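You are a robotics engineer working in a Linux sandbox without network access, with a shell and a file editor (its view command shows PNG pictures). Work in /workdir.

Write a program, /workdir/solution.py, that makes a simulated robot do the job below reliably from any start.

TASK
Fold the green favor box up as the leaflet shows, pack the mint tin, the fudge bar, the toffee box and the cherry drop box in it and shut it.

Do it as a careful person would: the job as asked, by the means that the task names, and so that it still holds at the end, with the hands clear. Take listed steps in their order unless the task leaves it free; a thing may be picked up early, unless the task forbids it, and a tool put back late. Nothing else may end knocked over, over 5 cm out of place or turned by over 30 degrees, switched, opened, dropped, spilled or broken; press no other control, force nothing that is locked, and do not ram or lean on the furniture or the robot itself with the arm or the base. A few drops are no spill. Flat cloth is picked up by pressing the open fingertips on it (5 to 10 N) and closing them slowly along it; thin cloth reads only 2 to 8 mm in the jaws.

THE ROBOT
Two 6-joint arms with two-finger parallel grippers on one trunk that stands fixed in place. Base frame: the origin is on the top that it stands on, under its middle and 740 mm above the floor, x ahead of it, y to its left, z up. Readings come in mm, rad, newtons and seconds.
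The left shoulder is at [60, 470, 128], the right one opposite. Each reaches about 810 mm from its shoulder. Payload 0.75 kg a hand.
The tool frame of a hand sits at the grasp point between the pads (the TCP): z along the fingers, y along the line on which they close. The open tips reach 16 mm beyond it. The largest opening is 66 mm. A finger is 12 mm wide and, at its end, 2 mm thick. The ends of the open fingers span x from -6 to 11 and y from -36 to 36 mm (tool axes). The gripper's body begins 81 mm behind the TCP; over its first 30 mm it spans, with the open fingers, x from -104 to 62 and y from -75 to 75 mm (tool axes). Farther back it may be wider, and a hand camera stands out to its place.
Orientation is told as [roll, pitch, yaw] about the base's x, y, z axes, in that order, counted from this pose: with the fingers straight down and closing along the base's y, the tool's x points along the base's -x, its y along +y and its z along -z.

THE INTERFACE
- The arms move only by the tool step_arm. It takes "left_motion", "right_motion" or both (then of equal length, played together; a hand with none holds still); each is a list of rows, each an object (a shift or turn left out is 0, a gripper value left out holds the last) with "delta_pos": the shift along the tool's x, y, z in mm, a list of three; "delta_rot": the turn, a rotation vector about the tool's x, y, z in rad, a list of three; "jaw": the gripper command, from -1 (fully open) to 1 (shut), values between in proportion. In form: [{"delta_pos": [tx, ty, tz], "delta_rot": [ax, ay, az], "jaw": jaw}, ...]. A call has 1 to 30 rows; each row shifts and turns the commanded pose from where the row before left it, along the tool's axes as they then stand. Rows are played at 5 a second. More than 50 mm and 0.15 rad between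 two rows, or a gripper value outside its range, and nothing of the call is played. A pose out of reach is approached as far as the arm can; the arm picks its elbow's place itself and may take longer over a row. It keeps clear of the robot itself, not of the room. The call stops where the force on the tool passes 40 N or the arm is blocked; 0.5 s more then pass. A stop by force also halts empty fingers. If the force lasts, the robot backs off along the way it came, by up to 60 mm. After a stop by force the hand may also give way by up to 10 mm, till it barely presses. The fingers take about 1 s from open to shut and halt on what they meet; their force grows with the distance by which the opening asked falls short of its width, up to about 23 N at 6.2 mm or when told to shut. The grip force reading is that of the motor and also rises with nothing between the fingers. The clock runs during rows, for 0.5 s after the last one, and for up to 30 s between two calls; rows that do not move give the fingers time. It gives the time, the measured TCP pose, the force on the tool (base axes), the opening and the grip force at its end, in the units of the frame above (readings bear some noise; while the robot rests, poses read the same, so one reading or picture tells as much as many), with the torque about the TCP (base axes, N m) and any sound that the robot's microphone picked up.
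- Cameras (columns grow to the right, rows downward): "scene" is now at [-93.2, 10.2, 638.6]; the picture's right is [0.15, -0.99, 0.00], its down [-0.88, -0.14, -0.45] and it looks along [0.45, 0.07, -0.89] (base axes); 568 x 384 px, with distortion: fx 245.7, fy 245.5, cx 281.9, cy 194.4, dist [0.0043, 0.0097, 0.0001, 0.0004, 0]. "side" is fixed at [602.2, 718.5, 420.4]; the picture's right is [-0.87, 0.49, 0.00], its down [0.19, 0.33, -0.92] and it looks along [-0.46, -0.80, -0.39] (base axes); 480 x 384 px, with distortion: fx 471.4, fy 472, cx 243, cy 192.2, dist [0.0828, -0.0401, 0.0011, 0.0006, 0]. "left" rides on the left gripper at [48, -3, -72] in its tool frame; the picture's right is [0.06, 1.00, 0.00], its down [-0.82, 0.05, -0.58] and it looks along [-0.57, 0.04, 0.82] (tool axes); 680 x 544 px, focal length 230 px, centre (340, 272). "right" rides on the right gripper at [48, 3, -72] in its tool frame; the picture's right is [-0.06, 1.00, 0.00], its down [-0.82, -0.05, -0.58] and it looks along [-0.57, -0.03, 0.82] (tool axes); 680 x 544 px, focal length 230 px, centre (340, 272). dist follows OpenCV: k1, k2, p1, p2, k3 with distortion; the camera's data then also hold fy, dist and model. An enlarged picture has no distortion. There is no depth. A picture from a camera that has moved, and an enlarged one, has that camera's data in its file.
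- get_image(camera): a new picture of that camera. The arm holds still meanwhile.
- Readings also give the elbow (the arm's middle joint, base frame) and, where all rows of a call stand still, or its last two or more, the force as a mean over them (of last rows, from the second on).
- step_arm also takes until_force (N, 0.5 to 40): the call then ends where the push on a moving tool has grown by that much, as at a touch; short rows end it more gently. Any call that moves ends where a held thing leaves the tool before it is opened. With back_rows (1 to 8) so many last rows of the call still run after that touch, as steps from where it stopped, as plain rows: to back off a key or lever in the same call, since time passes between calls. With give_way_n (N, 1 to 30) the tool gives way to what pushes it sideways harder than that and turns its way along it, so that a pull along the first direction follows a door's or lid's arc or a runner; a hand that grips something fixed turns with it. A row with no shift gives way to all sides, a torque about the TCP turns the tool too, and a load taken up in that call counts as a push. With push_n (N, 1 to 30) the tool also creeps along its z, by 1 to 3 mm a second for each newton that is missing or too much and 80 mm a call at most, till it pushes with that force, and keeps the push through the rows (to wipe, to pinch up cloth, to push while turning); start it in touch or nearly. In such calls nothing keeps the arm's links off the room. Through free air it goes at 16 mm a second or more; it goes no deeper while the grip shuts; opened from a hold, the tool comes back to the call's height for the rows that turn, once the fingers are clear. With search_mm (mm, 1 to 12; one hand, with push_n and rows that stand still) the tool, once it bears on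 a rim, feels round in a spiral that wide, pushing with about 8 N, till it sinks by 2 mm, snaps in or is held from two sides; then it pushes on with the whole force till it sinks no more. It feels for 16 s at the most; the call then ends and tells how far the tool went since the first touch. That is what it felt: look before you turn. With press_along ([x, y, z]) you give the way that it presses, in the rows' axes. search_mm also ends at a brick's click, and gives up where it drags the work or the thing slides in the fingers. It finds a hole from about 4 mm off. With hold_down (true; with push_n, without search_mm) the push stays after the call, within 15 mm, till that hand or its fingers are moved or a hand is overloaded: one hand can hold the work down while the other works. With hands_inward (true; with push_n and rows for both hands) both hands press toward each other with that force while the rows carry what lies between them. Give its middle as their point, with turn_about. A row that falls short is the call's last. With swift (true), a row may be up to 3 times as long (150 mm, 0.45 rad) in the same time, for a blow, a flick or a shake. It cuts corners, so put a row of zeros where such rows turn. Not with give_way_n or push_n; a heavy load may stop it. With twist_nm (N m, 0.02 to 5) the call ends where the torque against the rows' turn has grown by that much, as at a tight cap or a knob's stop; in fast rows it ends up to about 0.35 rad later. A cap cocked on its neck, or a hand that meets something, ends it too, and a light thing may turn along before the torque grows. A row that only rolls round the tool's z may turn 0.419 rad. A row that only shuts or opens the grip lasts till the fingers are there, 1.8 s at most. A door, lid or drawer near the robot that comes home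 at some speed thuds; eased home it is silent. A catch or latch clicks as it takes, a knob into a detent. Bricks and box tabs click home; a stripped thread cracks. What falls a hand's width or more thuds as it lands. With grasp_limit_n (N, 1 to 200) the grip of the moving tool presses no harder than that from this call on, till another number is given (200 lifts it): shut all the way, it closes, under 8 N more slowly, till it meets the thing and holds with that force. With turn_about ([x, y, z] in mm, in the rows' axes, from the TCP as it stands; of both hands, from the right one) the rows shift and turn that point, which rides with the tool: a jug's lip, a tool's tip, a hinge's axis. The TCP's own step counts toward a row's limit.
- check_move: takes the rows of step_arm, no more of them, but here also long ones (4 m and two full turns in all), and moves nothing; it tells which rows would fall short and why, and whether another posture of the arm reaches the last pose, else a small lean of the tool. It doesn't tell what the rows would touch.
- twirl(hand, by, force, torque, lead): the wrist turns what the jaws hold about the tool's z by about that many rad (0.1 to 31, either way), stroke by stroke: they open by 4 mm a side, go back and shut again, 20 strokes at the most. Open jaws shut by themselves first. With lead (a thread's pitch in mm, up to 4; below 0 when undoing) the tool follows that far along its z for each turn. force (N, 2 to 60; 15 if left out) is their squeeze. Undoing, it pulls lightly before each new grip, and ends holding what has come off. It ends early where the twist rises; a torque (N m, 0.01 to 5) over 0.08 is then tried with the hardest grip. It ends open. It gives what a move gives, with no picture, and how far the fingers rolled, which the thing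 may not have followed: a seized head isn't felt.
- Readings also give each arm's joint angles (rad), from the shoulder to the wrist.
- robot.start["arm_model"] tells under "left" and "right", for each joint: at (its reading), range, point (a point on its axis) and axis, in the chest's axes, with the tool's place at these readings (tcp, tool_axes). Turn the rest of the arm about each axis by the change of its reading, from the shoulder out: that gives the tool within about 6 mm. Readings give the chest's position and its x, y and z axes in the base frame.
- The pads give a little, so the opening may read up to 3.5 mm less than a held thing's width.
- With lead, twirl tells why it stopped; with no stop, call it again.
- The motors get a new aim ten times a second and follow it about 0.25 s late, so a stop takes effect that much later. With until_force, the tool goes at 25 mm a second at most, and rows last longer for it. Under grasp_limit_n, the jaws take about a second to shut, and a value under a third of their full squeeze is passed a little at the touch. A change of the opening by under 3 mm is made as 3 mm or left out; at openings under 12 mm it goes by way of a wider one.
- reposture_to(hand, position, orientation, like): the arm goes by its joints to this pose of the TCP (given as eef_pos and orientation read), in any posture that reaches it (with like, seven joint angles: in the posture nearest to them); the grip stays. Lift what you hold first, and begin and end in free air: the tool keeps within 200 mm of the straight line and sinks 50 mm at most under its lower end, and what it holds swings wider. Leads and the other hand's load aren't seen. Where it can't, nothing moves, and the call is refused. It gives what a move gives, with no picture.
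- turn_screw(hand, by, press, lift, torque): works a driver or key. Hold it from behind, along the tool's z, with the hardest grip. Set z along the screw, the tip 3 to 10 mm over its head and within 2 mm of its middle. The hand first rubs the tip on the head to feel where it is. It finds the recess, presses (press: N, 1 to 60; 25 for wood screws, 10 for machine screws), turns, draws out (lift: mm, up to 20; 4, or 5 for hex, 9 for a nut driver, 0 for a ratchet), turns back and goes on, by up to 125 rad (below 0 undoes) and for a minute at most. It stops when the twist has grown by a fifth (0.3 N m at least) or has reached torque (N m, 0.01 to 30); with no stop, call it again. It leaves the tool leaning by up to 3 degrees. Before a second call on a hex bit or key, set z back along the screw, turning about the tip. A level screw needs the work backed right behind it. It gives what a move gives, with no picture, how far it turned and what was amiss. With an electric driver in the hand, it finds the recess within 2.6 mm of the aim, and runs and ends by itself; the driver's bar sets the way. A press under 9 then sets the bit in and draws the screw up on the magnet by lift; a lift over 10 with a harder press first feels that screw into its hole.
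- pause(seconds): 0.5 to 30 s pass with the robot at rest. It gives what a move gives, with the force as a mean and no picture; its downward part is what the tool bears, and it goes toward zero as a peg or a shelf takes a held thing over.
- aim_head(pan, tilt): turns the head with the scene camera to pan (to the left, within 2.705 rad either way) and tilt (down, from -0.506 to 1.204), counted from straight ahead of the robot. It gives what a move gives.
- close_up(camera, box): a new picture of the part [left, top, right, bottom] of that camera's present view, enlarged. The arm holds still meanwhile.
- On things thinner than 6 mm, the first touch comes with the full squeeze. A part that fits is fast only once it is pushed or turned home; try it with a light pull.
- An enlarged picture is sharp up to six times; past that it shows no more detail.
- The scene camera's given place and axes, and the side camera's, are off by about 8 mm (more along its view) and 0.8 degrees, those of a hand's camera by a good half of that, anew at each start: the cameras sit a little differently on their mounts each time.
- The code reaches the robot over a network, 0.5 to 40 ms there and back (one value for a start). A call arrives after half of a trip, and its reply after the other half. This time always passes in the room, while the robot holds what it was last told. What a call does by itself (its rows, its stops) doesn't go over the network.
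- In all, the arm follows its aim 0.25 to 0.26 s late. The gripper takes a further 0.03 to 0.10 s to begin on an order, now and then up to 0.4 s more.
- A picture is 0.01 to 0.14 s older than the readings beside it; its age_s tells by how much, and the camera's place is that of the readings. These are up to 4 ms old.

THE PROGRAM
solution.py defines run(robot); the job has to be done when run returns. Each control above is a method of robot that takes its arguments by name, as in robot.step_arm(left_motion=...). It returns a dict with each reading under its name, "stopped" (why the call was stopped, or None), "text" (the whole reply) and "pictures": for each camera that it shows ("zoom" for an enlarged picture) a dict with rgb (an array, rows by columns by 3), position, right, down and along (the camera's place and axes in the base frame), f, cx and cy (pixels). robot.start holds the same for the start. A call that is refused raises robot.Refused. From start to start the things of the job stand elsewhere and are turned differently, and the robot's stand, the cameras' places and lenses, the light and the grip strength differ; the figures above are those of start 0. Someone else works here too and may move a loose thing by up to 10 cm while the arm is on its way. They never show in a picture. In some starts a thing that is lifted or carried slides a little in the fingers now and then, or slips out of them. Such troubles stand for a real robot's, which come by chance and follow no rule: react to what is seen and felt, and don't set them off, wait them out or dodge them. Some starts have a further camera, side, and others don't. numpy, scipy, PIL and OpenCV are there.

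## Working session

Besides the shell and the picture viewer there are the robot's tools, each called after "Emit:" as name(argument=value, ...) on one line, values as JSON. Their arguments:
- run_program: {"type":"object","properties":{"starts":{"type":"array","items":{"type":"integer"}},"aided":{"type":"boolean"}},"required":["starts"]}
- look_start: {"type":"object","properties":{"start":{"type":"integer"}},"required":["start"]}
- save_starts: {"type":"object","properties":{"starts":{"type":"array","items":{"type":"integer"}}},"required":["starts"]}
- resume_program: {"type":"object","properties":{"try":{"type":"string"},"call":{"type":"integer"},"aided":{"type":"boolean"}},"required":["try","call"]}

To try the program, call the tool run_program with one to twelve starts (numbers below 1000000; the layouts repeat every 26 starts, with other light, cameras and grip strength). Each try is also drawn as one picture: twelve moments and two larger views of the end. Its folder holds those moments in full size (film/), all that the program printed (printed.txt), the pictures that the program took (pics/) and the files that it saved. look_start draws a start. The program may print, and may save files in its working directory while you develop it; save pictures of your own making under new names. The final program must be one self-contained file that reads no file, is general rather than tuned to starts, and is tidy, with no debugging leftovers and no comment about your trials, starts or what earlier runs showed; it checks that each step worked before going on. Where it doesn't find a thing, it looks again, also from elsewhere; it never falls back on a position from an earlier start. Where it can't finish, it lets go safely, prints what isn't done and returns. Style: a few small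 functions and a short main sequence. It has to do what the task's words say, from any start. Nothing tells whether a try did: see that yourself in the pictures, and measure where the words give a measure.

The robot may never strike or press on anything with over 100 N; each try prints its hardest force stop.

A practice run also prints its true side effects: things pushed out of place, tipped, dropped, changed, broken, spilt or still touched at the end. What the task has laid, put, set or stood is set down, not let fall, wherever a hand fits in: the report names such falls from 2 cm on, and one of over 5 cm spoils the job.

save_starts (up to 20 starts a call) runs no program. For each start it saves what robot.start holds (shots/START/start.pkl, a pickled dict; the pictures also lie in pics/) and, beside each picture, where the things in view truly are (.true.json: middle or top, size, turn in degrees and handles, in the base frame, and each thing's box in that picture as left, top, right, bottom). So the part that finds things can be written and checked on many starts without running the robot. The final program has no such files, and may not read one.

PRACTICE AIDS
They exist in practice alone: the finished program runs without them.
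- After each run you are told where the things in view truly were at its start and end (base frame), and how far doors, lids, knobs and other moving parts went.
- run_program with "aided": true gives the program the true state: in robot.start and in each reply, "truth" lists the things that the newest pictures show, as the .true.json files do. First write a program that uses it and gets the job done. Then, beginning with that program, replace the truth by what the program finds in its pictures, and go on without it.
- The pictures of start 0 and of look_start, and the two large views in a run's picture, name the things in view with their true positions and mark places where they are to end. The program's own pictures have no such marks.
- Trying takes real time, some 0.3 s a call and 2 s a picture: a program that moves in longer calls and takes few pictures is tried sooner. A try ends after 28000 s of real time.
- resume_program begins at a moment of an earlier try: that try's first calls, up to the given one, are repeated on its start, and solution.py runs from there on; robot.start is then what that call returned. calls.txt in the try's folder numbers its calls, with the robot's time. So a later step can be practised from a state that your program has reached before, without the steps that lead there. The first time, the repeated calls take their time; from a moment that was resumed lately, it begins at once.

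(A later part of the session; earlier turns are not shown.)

```bash
cd /workdir; ls; ls dev runs | head -80; wc -l dev/*.py; cat dev/p1_model.py
```

```text
dev
pics
runs
shots
solution.py
start0
tmp
dev:
base0.py
cal1.py
cal2.py
col.py
dbg.py
dry.py
flat.py
fr1.py
last.sh
mk.sh
off1.py
old_p5.txt
p1_model.py
p2_see.py
p3_move.py
p4_cal.py
p5_fold.py
p6_pack.py
rect.py
tab.py
tip1.py
tip2.py

runs:
003_start0
004_start0
005_start0
006_start5
007_start5
008_start0
008_start24
009_start24
010_start24
011_start24
012_start24
013_start24
014_start24
015_start24
016_start24
017_start24
018_start24
019_start24
020_start24
021_start24
022_start24
023_start24
024_start24
025_start24
026_start24
027_start24
028_start24
029_start24
030_start24
031_start24
032_start24
033_start24
034_start24
035_start24
036_start24
037_start24
038_start24
039_start24
040_start24
041_start24
042_start24
043_start24
   77 dev/base0.py
   26 dev/cal1.py
   35 dev/cal2.py
   68 dev/col.py
  101 dev/dbg.py
   32 dev/dry.py
   61 dev/flat.py
   20 dev/fr1.py
   23 dev/off1.py
  216 dev/p1_model.py
  260 dev/p2_see.py
  185 dev/p3_move.py
   36 dev/p4_cal.py
  238 dev/p5_fold.py
   59 dev/p6_pack.py
   20 dev/rect.py
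   12 dev/tab.py
   18 dev/tip1.py
   60 dev/tip2.py
 1547 total
"""Folds the green favor box as its leaflet shows, packs the four sweets in it and shuts it.

Lengths are in mm and angles in degrees, but for joints. The box frame has its origin on the
table under the middle of the floor, x toward the front wall, y along it and z up.
"""
import re

import cv2
import numpy as np
from scipy.ndimage import gaussian_filter, map_coordinates
from scipy.optimize import minimize
from scipy.spatial.transform import Rotation

X, Y, Z = np.eye(3)


class Failed(Exception):
    """A step did not work."""


# ---------------------------------------------------------------- poses

def unit(v):
    return np.asarray(v, float) / np.linalg.norm(v)


def pose(place=(0, 0, 0), axes=np.eye(3)):
    T = np.eye(4)
    T[:3, :3], T[:3, 3] = axes, place
    return T


def turn(axis, degrees, about=(0, 0, 0)):
    R = cv2.Rodrigues(np.radians(degrees) * np.asarray(axis, float))[0]
    return pose(about - R @ about, R)


def nudge(six):
    """The pose of a small shift and a rotation vector."""
    return pose(six[:3]) @ turn(six[3:], 1)


def apply(T, points):
    return np.asarray(points, float) @ T[:3, :3].T + T[:3, 3]


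def rotvec(R):
    return Rotation.from_matrix(R[:3, :3]).as_rotvec()


def between(A, B, share):
    R = A[:3, :3] @ cv2.Rodrigues(share * rotvec(A[:3, :3].T @ B[:3, :3]))[0]
    return pose(A[:3, 3] + share * (B[:3, 3] - A[:3, 3]), R)


# ---------------------------------------------------------------- the box

CARD = 3.0
FLOOR_X, FLOOR_Y, WALL, LID = 54.0, 93.2, 53.3, 104.0


def blank():
    """Each panel's parent, a point and the axis of its crease, and its outline on the flat blank."""
    def both(half):
        return half + [(x, -y) for x, y in half[::-1]]

    panels = {
        'floor': (None, (0, 0), Z, both([(54, 93.2), (-54, 93.2)])),
        'front': ('floor', (54, 0), -Y, both([(97, 3), (107.4, 11), (107.4, 90.2), (54, 90.2)])),
        'back': ('floor', (-54, 0), Y, both([(-54, 90.2), (-107.4, 90.2)])),
        'lid': ('back', (-107.4, 0), Y, both([(-107.4, 82), (-211.4, 82)])),
        'tuck': ('lid', (-211.4, 0), Y, both([(-211.4, 76.7), (-236, 76.7), (-246, 73.5), (-254.5, 65), (-257.5, 54)])),
    }
    ear = [(57.6, 90), (57.6, 134.6), (61.4, 139.1), (89.5, 139.1), (103.5, 114), (105.6, 90)]
    wing = [(-110, 82), (-110, 86), (-114.7, 96), (-121, 103.4), (-129, 110), (-140, 117.4), (-153.5, 125),
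            (-189, 125), (-204.2, 82)]
    for side, mark in ((1, '+'), (-1, '-')):
        for name, parent, crease, outline in (
                ('front ear', 'front', 90, ear),
                ('back ear', 'back', 90, [(-x, y) for x, y in ear]),
                ('outer', 'floor', 93.2, [(55.5, 93.2), (55.5, 146.2), (-55.5, 146.2), (-55.5, 93.2)]),
                ('top', 'outer' + mark, 146.2, [(51.5, 146.2), (51.2, 153.2), (-51.2, 153.2), (-51.5, 146.2)]),
                ('inner', 'top' + mark, 153.2, [(51.2, 153.2), (48.6, 203.4), (-48.6, 203.4), (-51.2, 153.2)]),
                ('wing', 'lid', 82, wing)):
            panels[name + mark] = (parent, (0, side * crease), side * X, [(x, side * y) for x, y in outline])
    return panels


PANELS = blank()
NAMES = list(PANELS)
SLOTS = [[(a * x, b * y) for x, y in ((17.6, 84.2), (39.6, 84.2), (39.6, 88.6), (17.6, 88.6))]
         for a in (1, -1) for b in (1, -1)]


def panel_poses(angles):
    """How each panel has moved from the flat blank, in the box frame, at these fold angles."""
    poses = {'floor': np.eye(4)}
    for name in NAMES[1:]:
        parent, point, axis, _ = PANELS[name]
        poses[name] = poses[parent] @ turn(axis, angles.get(name, 0), np.array([*point, CARD / 2]))
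    return poses


def inside(outline, point):
    return cv2.pointPolygonTest(np.float32(outline), (float(point[0]), float(point[1])), False) > 0


def edge_samples():
    """Points along the cut edges: panel number, place on the blank, outward normal, and whether
    a neighbour lies against that edge while the blank is flat."""
    rows = []
    outlines = [(k, PANELS[name][3], 1) for k, name in enumerate(NAMES) if k] + [(0, slot, -1) for slot in SLOTS]
    for k, outline, outward in outlines:
        corners = np.array(outline, float)
        for a, b in zip(corners, np.roll(corners, -1, 0)):
            length = np.linalg.norm(b - a)
            normal = np.array([b[1] - a[1], a[0] - b[0]]) / length
            normal *= -outward if inside(outline, (a + b) / 2 + 0.3 * normal) else outward
            for along in np.linspace(2, length - 2, int(length / 3)) if length > 6 else ():
                point = a + (b - a) * along / length
                near = [reach for reach in (0.5, 4) if k and any(inside(p[3], point + reach * normal)
                                                                 for p in PANELS.values())]
                if 0.5 not in near:
                    rows.append((k, *point, *normal, bool(near)))
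    rows = np.array(rows)
    flat = np.zeros((len(rows), 1))
    return rows[:, 0].astype(int), np.c_[rows[:, 1:3], flat + CARD / 2], np.c_[rows[:, 3:5], flat], rows[:, 5] > 0


EDGE_PANEL, EDGE_POINT, EDGE_NORMAL, EDGE_SLIT = edge_samples()
PANEL_MAP = np.full((480, 560), -1, np.int32)
for number, panel in enumerate(PANELS.values()):
    cv2.fillPoly(PANEL_MAP, [np.int32(np.round(np.array(panel[3]) + (280, 240)))], number)


def hidden(points, own, eye, poses):
    """Which of the points some other panel hides from the eye."""
    covered = np.zeros(len(points), bool)
    for k, T in enumerate(poses):
        a, b = apply(np.linalg.inv(T), eye), apply(np.linalg.inv(T), points)
        share = (CARD / 2 - a[2]) / (b[:, 2] - a[2] + 1e-9)
        hit = a + share[:, None] * (b - a)
        column, row = np.clip(hit[:, :2] + (280.5, 240.5), 0, (559, 479)).astype(int).T
        covered |= (share > 0) & (share < 1) & (PANEL_MAP[row, column] == k) & (own != k)
    return covered


# ---------------------------------------------------------------- the sweets

SWEET_HEIGHT = 17.0
# Length, width and the range of hues, as an angle in the plane of log(red / green) and log(blue / green).
SWEETS = {'fudge bar': (75, 34, (304, 342)), 'cherry drop box': (70, 36, (345, 395)),
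          'mint tin': (60, 40, (105, 165)), 'toffee box': (65, 42, (265, 303))}


def sweet_corners(name, place, level=0):
    """The corners of a sweet whose place is x, y and the bearing of its length."""
    length, width, _ = SWEETS[name]
    corners = [(x * length / 2, y * width / 2, z) for z in (0, SWEET_HEIGHT) for x, y in ((1, 1), (-1, 1), (-1, -1), (1, -1))]
    return apply(pose((*place[:2], level)) @ turn(Z, place[2]), corners)


# ---------------------------------------------------------------- the arms

HANDS = ('left', 'right')
SIDE = {'left': 1, 'right': -1}
JOINTS = [0, 1, 3, 4, 5, 6]
FINGERTIP = pose((3.5, 0, 16.4))
# The outline of a finger's end as its camera sees it: outer edge, end, inner edge (fingertip frame, shut).
FINGER_END = np.array([(9.6, 2.1, -15.6), (5.1, 0, -0.6), (-5.05, 0, -0.6), (-9.55, 1.0, -15.6)])
OPEN = 66.0


def read_tool(reply, hand):
    axes = Rotation.from_euler('xyz', reply[hand + '_orientation']).as_matrix() @ np.diag([-1.0, 1, -1])
    return pose(reply[hand + '_eef_pos'], axes)


class Chain:
    """An arm's kinematics as its motors see them."""

    def __init__(self, start, hand):
        model, chest = start['arm_model'][hand], np.array(start['chest position'])
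        self.rest, self.range = np.array(model['at'])[JOINTS], np.array(model['range'])[JOINTS]
        self.points = np.array(model['point'])[JOINTS] + chest
        self.axes = np.array([unit(model['axis'][j]) for j in JOINTS])
        self.tool = pose(model['tcp'] + chest, Rotation.from_matrix(np.transpose(model['tool_axes'])).as_matrix())

    def links(self, q):
        T, moved = np.eye(4), []
        for axis, point, angle in zip(self.axes, self.points, np.degrees(q - self.rest)):
            T = T @ turn(axis, angle, point)
            moved.append(T)
        return np.array(moved)

    def forward(self, q):
        return self.links(q)[-1] @ self.tool

    def jacobian(self, q):
        links = self.links(q)
        axes = np.einsum('jab,jb->ja', links[:, :3, :3], self.axes)
        points = np.einsum('jab,jb->ja', links[:, :3, :3], self.points) + links[:, :3, 3]
        return np.vstack([np.cross(axes, (links[-1] @ self.tool)[:3, 3] - points).T, axes.T])

    def solve(self, goal, q, forward=None):
        """The joint angles next to q at which forward gives the goal, and by how much that is missed."""
        forward, scale = forward or self.forward, np.array([1, 1, 1, 200, 200, 200])
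        for _ in range(60):
            T = forward(q)
            error = np.r_[goal[:3, 3] - T[:3, 3], rotvec(goal[:3, :3] @ T[:3, :3].T)] * scale
            if np.abs(error).max() < 0.02:
                break
            J = self.jacobian(q) * scale[:, None]
            step = np.linalg.solve(J.T @ J + 4 * np.eye(6), J.T @ error)
            q = q + step * min(1, 0.3 / np.abs(step).max())
        return q, np.abs(error).max()
```

```bash
cd /workdir; cat dev/p2_see.py
```

```text
# ---------------------------------------------------------------- seeing

class Picture:
    def __init__(self, data):
        self.rgb, self.focal = data['rgb'], data['f']
        self.centre = np.array([data['cx'], data['cy']]) - 0.5
        if 'dist' in data:
            lens = np.array([[self.focal, 0, self.centre[0]], [0, data['fy'], self.centre[1]], [0, 0, 1]])
            self.rgb = cv2.undistort(self.rgb, lens, np.array(data['dist'], float))
        axes = Rotation.from_matrix(np.c_[data['right'], data['down'], data['along']]).as_matrix()
        self.told = pose(data['position'], axes)
        colour = self.rgb.astype(np.float32)
        self.green = colour[..., 1] - colour[..., 0]
        self.light = colour.max(2)

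    def project(self, camera, points):
        seen = (points - camera[:3, 3]) @ camera[:3, :3]
        return seen[..., :2] / np.maximum(seen[..., 2:], 1e-3) * self.focal + self.centre

    def patches(self, hues):
        """The convex outlines of the patches whose hue, against the table's white, lies in a range."""
        colour = cv2.GaussianBlur(self.rgb.astype(np.float32), (0, 0), 0.8)
        dimmest = colour.min(2)
        colour /= np.median(colour[dimmest >= np.percentile(dimmest, 85)], axis=0)
        red, green, blue = np.log(colour + 0.04).transpose(2, 0, 1)
        hue = np.degrees(np.arctan2(blue - green, red - green))
        mask = ((hue - hues[0]) % 360 < hues[1] - hues[0]) & (np.hypot(blue - green, red - green) > 0.14)
        mask = cv2.morphologyEx(np.uint8(mask & (colour.max(2) > 0.15)), cv2.MORPH_OPEN, np.ones((3, 3)))
        mask = cv2.morphologyEx(mask, cv2.MORPH_CLOSE, np.ones((5, 5)))
        found = cv2.findContours(mask, cv2.RETR_EXTERNAL, cv2.CHAIN_APPROX_SIMPLE)[0]
        return [np.float32(cv2.convexHull(patch)[:, 0]) for patch in found if cv2.contourArea(patch) > 30]


def sample(image, pixels, outside=np.nan):
    return map_coordinates(image, [pixels[..., 1], pixels[..., 0]], order=1, cval=outside)


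def normals(pixels, along, outward):
    """Unit normals in the picture of edges through pixels and along, pointing to outward's side."""
    normal = (along - pixels)[:, ::-1] * (1, -1)
    normal *= np.sign((normal * (outward - pixels)).sum(1))[:, None]
    return normal / (np.linalg.norm(normal, axis=1)[:, None] + 1e-9)


def steepest_fall(image, pixels, normal, reach):
    """How far along each normal the image falls most steeply, and how steeply per pixel."""
    steps = np.arange(-reach - 1, reach + 1.01, 0.5)
    profile = sample(gaussian_filter(image, max(0.7, reach / 10)), pixels[:, None] + normal[:, None] * steps[:, None])
    fall = np.nan_to_num(profile[:, :-2] - profile[:, 2:])
    k = (fall * np.exp(-0.5 * (steps[1:-1] / reach) ** 2))[:, 1:-1].argmax(1) + 1
    before, peak, after = (fall[np.arange(len(k)), k + d] for d in (-1, 0, 1))
    shift = np.clip(0.5 * (before - after) / np.minimum(before - 2 * peak + after, -1e-6), -1, 1)
    return steps[k + 1] + 0.5 * shift, peak * (peak >= np.maximum(before, after))


class Belief:
    """A Kalman filter over the errors of the arms and the cameras, the box's pose and its fold angles."""

    def __init__(self, chains):
        spreads = {'scene': [6, 6, 6, 0.6, 0.6, 0.6], 'box': [0.01] * 6, 'folds': [0.01] * (len(NAMES) - 1),
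                   'jitter': [0.01] * 6}
        for hand in HANDS:
            spreads.update({hand + ' joints': [1, 0.7, 0.7, 3, 3, 4], hand + ' base': [2, 2, 2, 0.4, 0.4, 0.4],
                            hand + ' tip': [1, 0.7, 1], hand + ' camera': [4, 4, 4, 0.4, 0.4, 0.4]})
        ends = np.cumsum([len(s) for s in spreads.values()])
        self.index = {key: np.arange(end - len(s), end) for (key, s), end in zip(spreads.items(), ends)}
        self.index.update({name: self.index['folds'][k:k + 1] for k, name in enumerate(NAMES[1:])})
        self.x = np.zeros(ends[-1])
        self.P = np.diag(np.concatenate(list(spreads.values())) ** 2.0)
        self.chains = chains

    def __getitem__(self, key):
        return self.x[self.index[key]]

    def reset(self, key, spread, value=None):
        """Forgets what is known of these numbers, down to the given spread."""
        i = self.index[key]
        self.P[i, :] = self.P[:, i] = 0
        self.P[i, i] = np.square(spread)
        if value is not None:
            self.x[i] = value

    def angles(self):
        return dict(zip(NAMES[1:], self['folds']))

    def box(self):
        x, y, z, roll, pitch, yaw = self['box']
        return pose((x, y, z)) @ turn(Z, yaw) @ turn((roll, pitch, 0), 1)

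    def panels(self):
        return self.box() @ np.array(list(panel_poses(self.angles()).values()))

    def fingertip(self, hand, q):
        """The true pose of the middle between the fingers' ends at these motor angles."""
        chain = self.chains[hand]
        shoulder = pose(chain.points[1])
        tool = chain.forward(q + np.radians(self[hand + ' joints']))
        return (shoulder @ nudge(self[hand + ' base']) @ np.linalg.inv(shoulder) @ tool @ FINGERTIP
                @ pose(self[hand + ' tip']))

    def slopes(self, function, keys):
        """The derivatives of a function of the state, by the state's numbers under these keys."""
        value = function()
        slopes = np.zeros(value.shape + self.x.shape)
        for i in np.concatenate([self.index[key] for key in keys]):
            self.x[i] += 0.01
            slopes[..., i] = (function() - value) / 0.01
            self.x[i] -= 0.01
        return slopes

    def fit(self, measure, reaches):
        """Updates the state from edges sought over ever shorter reaches (pixels); gives the share that fit.
        measure(reach) gives each edge's offset, its derivatives, and the number of edges sought."""
        start, knowledge = self.x.copy(), np.linalg.inv(self.P)
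        for reach in reaches:
            offset, slopes, sought = measure(reach)
            step, trust = np.zeros_like(self.x), np.ones(len(offset))
            for _ in range(6):
                weighted = slopes.T * trust / max(1.5, reach / 2) ** 2
                total = knowledge + weighted @ slopes
                step = np.linalg.solve(total, weighted @ offset - knowledge @ (self.x - start))
                trust = 1 / (1 + ((offset - slopes @ step) / max(0.8, reach / 4)) ** 2) ** 2
            self.x += step
        self.P = np.linalg.inv(total)
        return (np.abs(offset - slopes @ step) < 1.2).sum() / max(sought, 1)


class View:
    """A picture, and where its camera truly was as far as the belief knows."""

    def __init__(self, belief, data, arm=None):
        self.belief, self.picture, self.arm = belief, Picture(data), arm
        self.keys = ['scene', 'jitter']
        if arm:
            self.q, self.gap = arm.q.copy(), arm.gap
            self.keys = [arm.hand + part for part in (' joints', ' base', ' tip', ' camera')] + ['jitter']

    def mount(self):
        return self.arm.mount @ nudge(self.belief[self.arm.hand + ' camera'])

    def camera(self):
        if self.arm:
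            camera = self.belief.fingertip(self.arm.hand, self.q) @ self.mount()
        else:
            camera = self.picture.told @ nudge(self.belief['scene'])
        return camera @ nudge(self.belief['jitter'])

    def outline(self):
        """The box's cut edges in sight: their numbers, a function for their pixels, and their normals."""
        poses, camera = self.belief.panels(), self.camera()
        T = poses[EDGE_PANEL]
        middle = np.einsum('nab,nb->na', T[:, :3, :3], EDGE_POINT) + T[:, :3, 3]
        sight = camera[:3, 3] - middle
        facing = (sight * T[:, :3, 2]).sum(1) / np.linalg.norm(sight, axis=1)
        on_face = EDGE_POINT + np.outer(np.sign(facing) * CARD / 2, Z)

        def pixels(which, shift=0):
            moved = self.belief.panels()[EDGE_PANEL[which]]
            points = np.einsum('nab,nb->na', moved[:, :3, :3], (on_face + shift)[which]) + moved[:, :3, 3]
            return self.picture.project(self.camera(), points)

        every = np.arange(len(middle))
        inward = middle + T[:, :3, 2] * (np.sign(facing) * CARD / 2)[:, None] \
            - np.einsum('nab,nb->na', T[:, :3, :3], EDGE_NORMAL)
        shown = (np.abs(facing) > 0.15) & (-sight @ camera[:3, 2] > 20) & ~hidden(inward, EDGE_PANEL, camera[:3, 3], poses)
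        shown &= np.isfinite(sample(self.picture.green, pixels(every))) & ~(EDGE_SLIT & (middle[:, 2] < 8))
        which = every[shown]
        normal = normals(pixels(which), pixels(which, np.cross(EDGE_NORMAL, Z)), pixels(which, EDGE_NORMAL))
        return which, lambda: pixels(which), normal

    def box_edges(self, reach):
        picture = self.picture
        which, locate, normal = self.outline()
        pixels = locate()
        offset, fall = steepest_fall(picture.green, pixels, normal, reach)
        found = pixels + normal * offset[:, None]
        on_card = sample(picture.green, found - 2.5 * normal, 0) > 12
        good = on_card & (fall > 5 / max(1, reach / 7))
        if reach > 4:
            good &= sample(picture.light, found + 5 * normal, 0) > 75
        slopes = self.belief.slopes(lambda: (locate() * normal).sum(1), self.keys + ['box', 'folds'])
        self.shown = (which, pixels, found, good)
        return offset[good], slopes[good], (sample(picture.green, pixels - 2.5 * normal, 0) > 12).sum()

    def finger_edges(self, reach):
        share = np.linspace(0.15, 0.85, 12)[:, None, None]
        points = (FINGER_END[:-1] + share * np.diff(FINGER_END, axis=0)).reshape(-1, 3) + (0, self.gap / 2, 0)
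        along = np.tile(np.diff(FINGER_END, axis=0), (12, 1)) / 20
        outward = np.tile([(1, 0, 0), (0, -1, 0), (0, -1, 0)], (12, 1))
        points, along, outward = (np.vstack([a, a * (1, -1, 1)]) for a in (points, along, outward))

        def locate(shift=0):
            return self.picture.project(self.mount(), points + shift)

        normal = normals(locate(), locate(along), locate(outward))
        offset, fall = steepest_fall(-np.sqrt(self.picture.light), locate(), normal, reach)
        good = fall > 0.4 / max(1, reach / 7)
        slopes = self.belief.slopes(lambda: (locate() * normal).sum(1), [self.arm.hand + ' camera'])
        return 2 * offset[good], 2 * slopes[good], len(points)

    def fit_box(self, reaches):
        self.belief.reset('jitter', [0.4, 0.4, 0.4, 0.15, 0.15, 0.15] if self.arm else [0.2] * 3 + [0.02] * 3, 0)
        share = self.belief.fit(self.box_edges, reaches)
        return share

    def on_plane(self, pixels, height):
        camera, picture = self.camera(), self.picture
        rays = np.c_[(pixels - picture.centre) / picture.focal, np.ones(len(pixels))] @ camera[:3, :3].T
        return camera[:3, 3] + rays * ((height - camera[2, 3]) / rays[:, 2])[:, None]

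    def from_above(self, image, frame, size, step):
        """The image laid onto the plane z = 0 of a frame: rows run along its x, columns along its y."""
        x, y = np.meshgrid(*(np.arange(-s, s + step / 2, step) for s in size), indexing='ij')
        pixels = self.picture.project(self.camera(), apply(frame, np.stack([x, y, 0 * x], -1))).astype(np.float32)
        return cv2.remap(image, pixels[..., 0], pixels[..., 1], cv2.INTER_LINEAR)


def find_blank(view):
    """Where the flat blank lies (x, y, yaw), from its green shape, and how well that matches."""
    green = np.float32(view.picture.green > 0.13 * view.picture.light + 4)
    table = view.from_above(green, pose((200, 0, CARD)), (520, 580), 4)
    best = (0, None)
    for yaw in np.arange(-70, 71, 2):
        turned = cv2.getRotationMatrix2D((280, 240), -yaw, 0.25) + ((0, 0, -208), (0, 0, -168))
        shape = cv2.warpAffine(np.float32(PANEL_MAP >= 0), turned, (145, 145)).T
        _, score, _, (column, row) = cv2.minMaxLoc(cv2.matchTemplate(table, shape, cv2.TM_CCOEFF_NORMED))
        if score > best[0]:
            best = (score, (4 * (row + 72) - 320, 4 * (column + 72) - 580, yaw))
    return best


def find_sweet(view, name, level=0, allowed=lambda place: True):
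    """How well the best patch of a sweet's colour matches its shape (0 to 1), and its place."""
    camera, best = view.camera(), (0, None)

    def mismatch(place, patch):
        shape = cv2.convexHull(np.float32(view.picture.project(camera, sweet_corners(name, place, level))))
        shared = cv2.intersectConvexConvex(shape, patch)[0]
        return 1 - shared / (cv2.contourArea(shape) + cv2.contourArea(patch) - shared)

    for patch in view.picture.patches(SWEETS[name][2]):
        flat = np.float32(view.on_plane(patch, level + SWEET_HEIGHT - 4)[:, :2])
        middle = (flat.min(0) + flat.max(0)) / 2
        if not (600 < cv2.contourArea(flat) < 9000 and allowed(middle)):
            continue
        start = min(([*middle, bearing] for bearing in range(0, 180, 10)), key=lambda place: mismatch(place, patch))
        fit = minimize(mismatch, start, (patch,), 'Nelder-Mead',
                       options={'initial_simplex': start + 5 * np.eye(4, 3), 'xatol': 0.1, 'fatol': 1e-3})
        best = max(best, (1 - fit.fun, fit.x), key=lambda found: found[0])
    return best


def find_far_edge(view):
    """How far ahead the table ends."""
    blue = np.float32(view.picture.rgb[..., 2])
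    table = view.from_above(blue, pose((380, 0, 0)), (180, 420), 2)
    fall = np.median((table[:-4] - table[4:]) / (table[:-4] + table[4:] + 1), axis=1)
    return 204 + 2 * fall.argmax()
```

```bash
cd /workdir; cat dev/p3_move.py dev/p4_cal.py
```

```text
# ---------------------------------------------------------------- moving

STIFFNESS = np.array([60, 265, 227, 78, 37, 10.4])
FRICTION = np.array([4, 16, 10, 4, 5, 4]) * 1e-3


def grasp(tip, bearing, lean, roll=0):
    """A pose of the fingertips. The hand leans from upright toward a bearing. At roll 0 the fingers close
    across that bearing, with the camera underneath."""
    return pose(tip) @ turn(Z, bearing) @ turn(Y, lean) @ turn(Z, roll) @ turn(X, 180)


class Arm:
    """Plans in true poses of the fingertips and leads the soft joints by what their friction holds back."""

    def __init__(self, start, hand, belief):
        self.hand, self.side, self.belief, self.chain = hand, SIDE[hand], belief, belief.chains[hand]
        self.mount = np.linalg.inv(read_tool(start, hand) @ FINGERTIP) @ Picture(start['pictures'][hand]).told
        self.read(start)
        self.let_be()

    def read(self, reply):
        rough = np.array(reply[self.hand + '_joint angles'])[JOINTS]
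        self.q = self.chain.solve(read_tool(reply, self.hand), rough)[0]
        self.gap = reply[self.hand + '_finger_gap']

    def let_be(self):
        """Takes the measured pose as the commanded one, as the robot does at the start and after a stop."""
        self.aim, self.command = self.q.copy(), self.chain.forward(self.q)
        self.heading, self.bias, self.push = np.zeros(6), np.zeros(6), np.zeros(3)

    def tip(self, q=None):
        return self.belief.fingertip(self.hand, self.q if q is None else q)

    @property
    def goal(self):
        return self.tip(self.aim)

    @property
    def facing(self):
        """The sign of the box's y on this arm's side."""
        return self.side if self.belief.box()[0, 0] > 0 else -self.side

    def at(self, tip, bearing, lean, roll=0, lower=0):
        """A grasp in the box frame, told as for the left hand and mirrored for the right. With the gap
        between the fingers given as lower, the point is that of the lower finger."""
        s = self.facing
        return self.belief.box() @ grasp(np.multiply(tip, (1, s, 1)), s * bearing, lean, s * roll) \
            @ pose((0, -s * np.sign(roll) * lower / 2, 0))

    def joints_for(self, goal, q):
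        q, miss = self.chain.solve(goal, q, self.tip)
        if miss > 1 or (q < self.chain.range[:, 0] + 0.02).any() or (q > self.chain.range[:, 1] - 0.02).any():
            raise Failed(f'the {self.hand} hand cannot reach {np.round(goal[:3, 3])} {q} {miss}')
        return q

    def posture_for(self, goal):
        """The joint angles for a goal with the forearm turned least."""
        found = []
        for bend, roll in ((1, 0), (1, 2), (1, -2), (-1, 0), (-1, 2), (-1, -2)):
            try:
                found.append(self.joints_for(goal, np.r_[self.chain.rest[:3], 0, bend, roll]))
            except Failed:
                pass
        if not found:
            raise Failed(f'the {self.hand} hand cannot reach {np.round(goal[:3, 3])}')
        return min(found, key=lambda q: abs(q[3]) + (q[4] < 0))

    def row(self, q, push):
        """The row that takes the joints to q, with the fingertips pushing with a force (N) on what they touch."""
        self.heading = np.clip(self.heading + (q - self.aim) / 1e-3, -1, 1)
        self.bias *= np.exp(-np.abs(q - self.aim) / 0.04)
        self.aim, self.push = q, push
        strain = self.chain.jacobian(q)[:3].T @ push / 1000 / STIFFNESS
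        self.heading = np.clip(self.heading + 0.3 * strain / FRICTION, -1, 1)
        lag = FRICTION * self.heading
        reach = np.hypot(*(apply(self.chain.forward(q), (0, 0, -100)) - self.chain.points[1])[:2])
        lag[1] += (reach - 330) * (2.2e-5 * self.heading[1] - 5.5e-5)
        command = self.chain.forward(q + lag + self.bias + strain)
        step = np.linalg.inv(self.command) @ command
        self.command = command
        return {'delta_pos': step[:3, 3].tolist(), 'delta_rot': rotvec(step).tolist()}


class Rig:
    def __init__(self, robot):
        self.robot, self.reply = robot, robot.start
        self.belief = Belief({hand: Chain(robot.start, hand) for hand in HANDS})
        self.arms = self.left, self.right = [Arm(robot.start, hand, self.belief) for hand in HANDS]
        self.scene = Picture(robot.start['pictures']['scene'])

    def play(self, plans, gap=None, **options):
        """Plays each arm's list of joint angles and pushes. Card that slips from the fingers is no cause to stop."""
        gap, slips = gap or {}, 0
        while any(plans.values()):
            rows = {arm: [arm.row(*step) if step else {} for step in plan[:30]] for arm, plan in plans.items()}
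            for arm in gap:
                rows[arm][0]['jaw'] = 1 - 2 * gap[arm] / OPEN
            self.reply = self.robot.step_arm(**{arm.hand + '_motion': rows[arm] for arm in rows}, **options)
            stop, done = self.reply['stopped'], 30
            for arm in self.arms:
                arm.read(self.reply)
            if stop:
                log('STOP', stop)
                for arm in self.arms:
                    arm.let_be()
                slips += 1
                if 'left the tool' not in stop or slips > 3:
                    raise Failed('a move was stopped: ' + stop)
                done = int(re.search(r'row (\d+)', stop)[1]) - 1
            plans = {arm: plan[done:] for arm, plan in plans.items()}

    def move(self, paths, speed=120, gap=None, push=None):
        """Leads each arm through its list of poses, at a speed in mm/s. The fingers go to their gap at
        once; the push (N, per arm) is reached by the end of the first stretch."""
        plans = {arm: [(arm.aim, arm.push)] for arm in paths}
        for goals in zip(*paths.values()):
            starts = [arm.tip(plan[-1][0]) for arm, plan in plans.items()]
            pushes = [(plan[-1][1], np.array((push or {}).get(arm, (0, 0, 0)), float)) for arm, plan in plans.items()]
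            span = max(max(np.linalg.norm(b[:3, 3] - a[:3, 3]) * 5 / speed,
                           np.linalg.norm(rotvec(a.T @ b)) / min(0.09, speed / 700), np.linalg.norm(g - f) / 2.5)
                       for a, b, (f, g) in zip(starts, goals, pushes))
            count = max(1, int(np.ceil(span - 0.1)))
            for share in np.arange(1, count + 1) / count:
                for (arm, plan), a, b, (f, g) in zip(plans.items(), starts, goals, pushes):
                    plan.append((arm.joints_for(between(a, b, share), plan[-1][0]), f + share * (g - f)))
        self.play({arm: plan[1:] for arm, plan in plans.items()}, gap)

    def swing(self, goals, gap=None):
        """Takes arms by their joints to poses in free air."""
        ways = {arm: np.linspace(arm.aim, arm.posture_for(goal), 41) for arm, goal in goals.items()}
        steps = [np.linalg.inv(arm.tip(p)) @ arm.tip(q) for arm, way in ways.items() for p, q in zip(way, way[1:])]
        count = int(np.ceil(40 * max(max(np.linalg.norm(T[:3, 3]) / 30, np.linalg.norm(rotvec(T)) / 0.1)
                                     for T in steps)))
        count = max(count, *(int(np.abs(way[-1] - way[0]).max() / 0.14) + 1 for way in ways.values()))
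        self.play({arm: [(q, np.zeros(3)) for q in np.linspace(way[0], way[-1], count + 1)[1:]]
                   for arm, way in ways.items()}, gap)

    def clear(self, arm, goals):
        """Whether the arm passes through these poses without meeting the robot itself."""
        way = list(np.linspace(arm.aim, arm.posture_for(goals[0]), 9)[1:])
        for goal in goals[1:]:
            way.append(arm.joints_for(goal, way[-1]))
        poses = [arm.command] + [arm.chain.forward(q) for q in way]
        steps = [np.linalg.inv(a) @ b for a, b in zip(poses, poses[1:])]
        rows = [{'delta_pos': step[:3, 3].tolist(), 'delta_rot': rotvec(step).tolist()} for step in steps]
        text = self.robot.check_move(**{arm.hand + '_motion': rows})['text']
        log('check', text[:80])
        return 'fall short' not in text

    def settle(self, *arms, within=0.7):
        """Corrects the commands of hands in free air till they stand at their goals."""
        for _ in range(5):
            off = [arm for arm in arms if np.linalg.norm((arm.tip() - arm.goal)[:3, 3]) > within]
            if not off:
                return
            for arm in off:
                error = arm.aim - arm.q
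                matters = np.linalg.norm(arm.chain.jacobian(arm.q)[:3], axis=0) * np.abs(error) > within / 2
                back = matters & (error * arm.heading < 0)
                arm.heading = np.where(back, np.sign(error), arm.heading)
                arm.bias = np.where(back, -0.35 * FRICTION * arm.heading, arm.bias + 0.9 * error * matters).clip(-0.04, 0.04)
            self.play({arm: [(arm.aim, arm.push)] for arm in off})

    def grip(self, gaps, force=200):
        self.play({arm: [None] for arm in gaps}, gaps, grasp_limit_n=force)

    def wait(self, seconds):
        self.reply = self.robot.pause(seconds=seconds)
        for arm in self.arms:
            arm.read(self.reply)

    def hand_view(self, arm):
        return View(self.belief, self.robot.get_image(camera=arm.hand)['pictures'][arm.hand], arm)

    def scene_view(self, points=None):
        """The head's picture, enlarged to the part that shows the points if any are given."""
        if points is None:
            return View(self.belief, self.robot.get_image(camera='scene')['pictures']['scene'])
        pixels = self.scene.project(self.scene.told @ nudge(self.belief['scene']), np.array(points, float))
        size = np.array(self.scene.rgb.shape[1::-1])
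        box = np.r_[np.clip(pixels.min(0) - 6, 0, size - 20), np.clip(pixels.max(0) + 6, 20, size)]
        return View(self.belief, self.robot.close_up(camera='scene', box=box.tolist())['pictures']['zoom'])


# ---------------------------------------------------------------- getting ready

def hand(arm, tip, out=0, ahead=0, roll=0):
    """A pose of the fingertips. Upright, the fingers point down and close along x, with the camera on the
    arm's own side. The hand is rolled about the fingers, then leant out to that side and ahead to +x."""
    upright = pose(axes=np.c_[arm.side * Y, arm.side * X, -Z])
    return pose(tip) @ turn(Y, ahead) @ turn(X, -arm.side * out) @ turn(Z, arm.side * roll) @ upright


def place_blank(rig):
    view = rig.scene_view()
    match, place = find_blank(view)
    if match < 0.6:
        raise Failed('the flat box is not in sight')
    rig.belief.reset('box', [20, 20, 0.01, 0.01, 0.01, 5], [place[0], place[1], 0, 0, 0, place[2]])
    view.fit_box((6, 4, 3, 2))


def calibrate(rig):
    """Learns where the fingertips and the cameras truly are, from views of the flat blank."""
    stances = (((250, 190, 150), 20, 0, 20), ((300, 170, 110), 30, 25, 60), ((290, 130, 70), 10, 10, 95),
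               ((230, 150, 70), 50, 0, 0), ((200, 150, 90), 25, -15, -70), ((230, 130, 110), 20, 0, 0))
    for k, ((x, y, z), *lean) in enumerate(stances):
        rig.move({arm: [hand(arm, (x, arm.side * y, z), *lean)] for arm in rig.arms})
        if k == 0:
            place_blank(rig)
        for arm in rig.arms:
            view = rig.hand_view(arm)
            fingers = rig.belief.fit(view.finger_edges, (20, 12, 6, 3, 2) if k == 0 else (4, 2)) if k < 3 else 1
            before = arm.tip()
            share = view.fit_box((40, 30, 20, 12, 8, 5, 3, 2) if k < 3 else (12, 6, 3, 2))
            log('cal', k, arm.hand, round(fingers, 2), round(share, 2), (arm.tip() - before)[:3, 3])
    share = rig.scene_view(apply(rig.belief.box(), EDGE_POINT)).fit_box((8, 4, 2))
    log('scene', share, rig.belief['box'])
```

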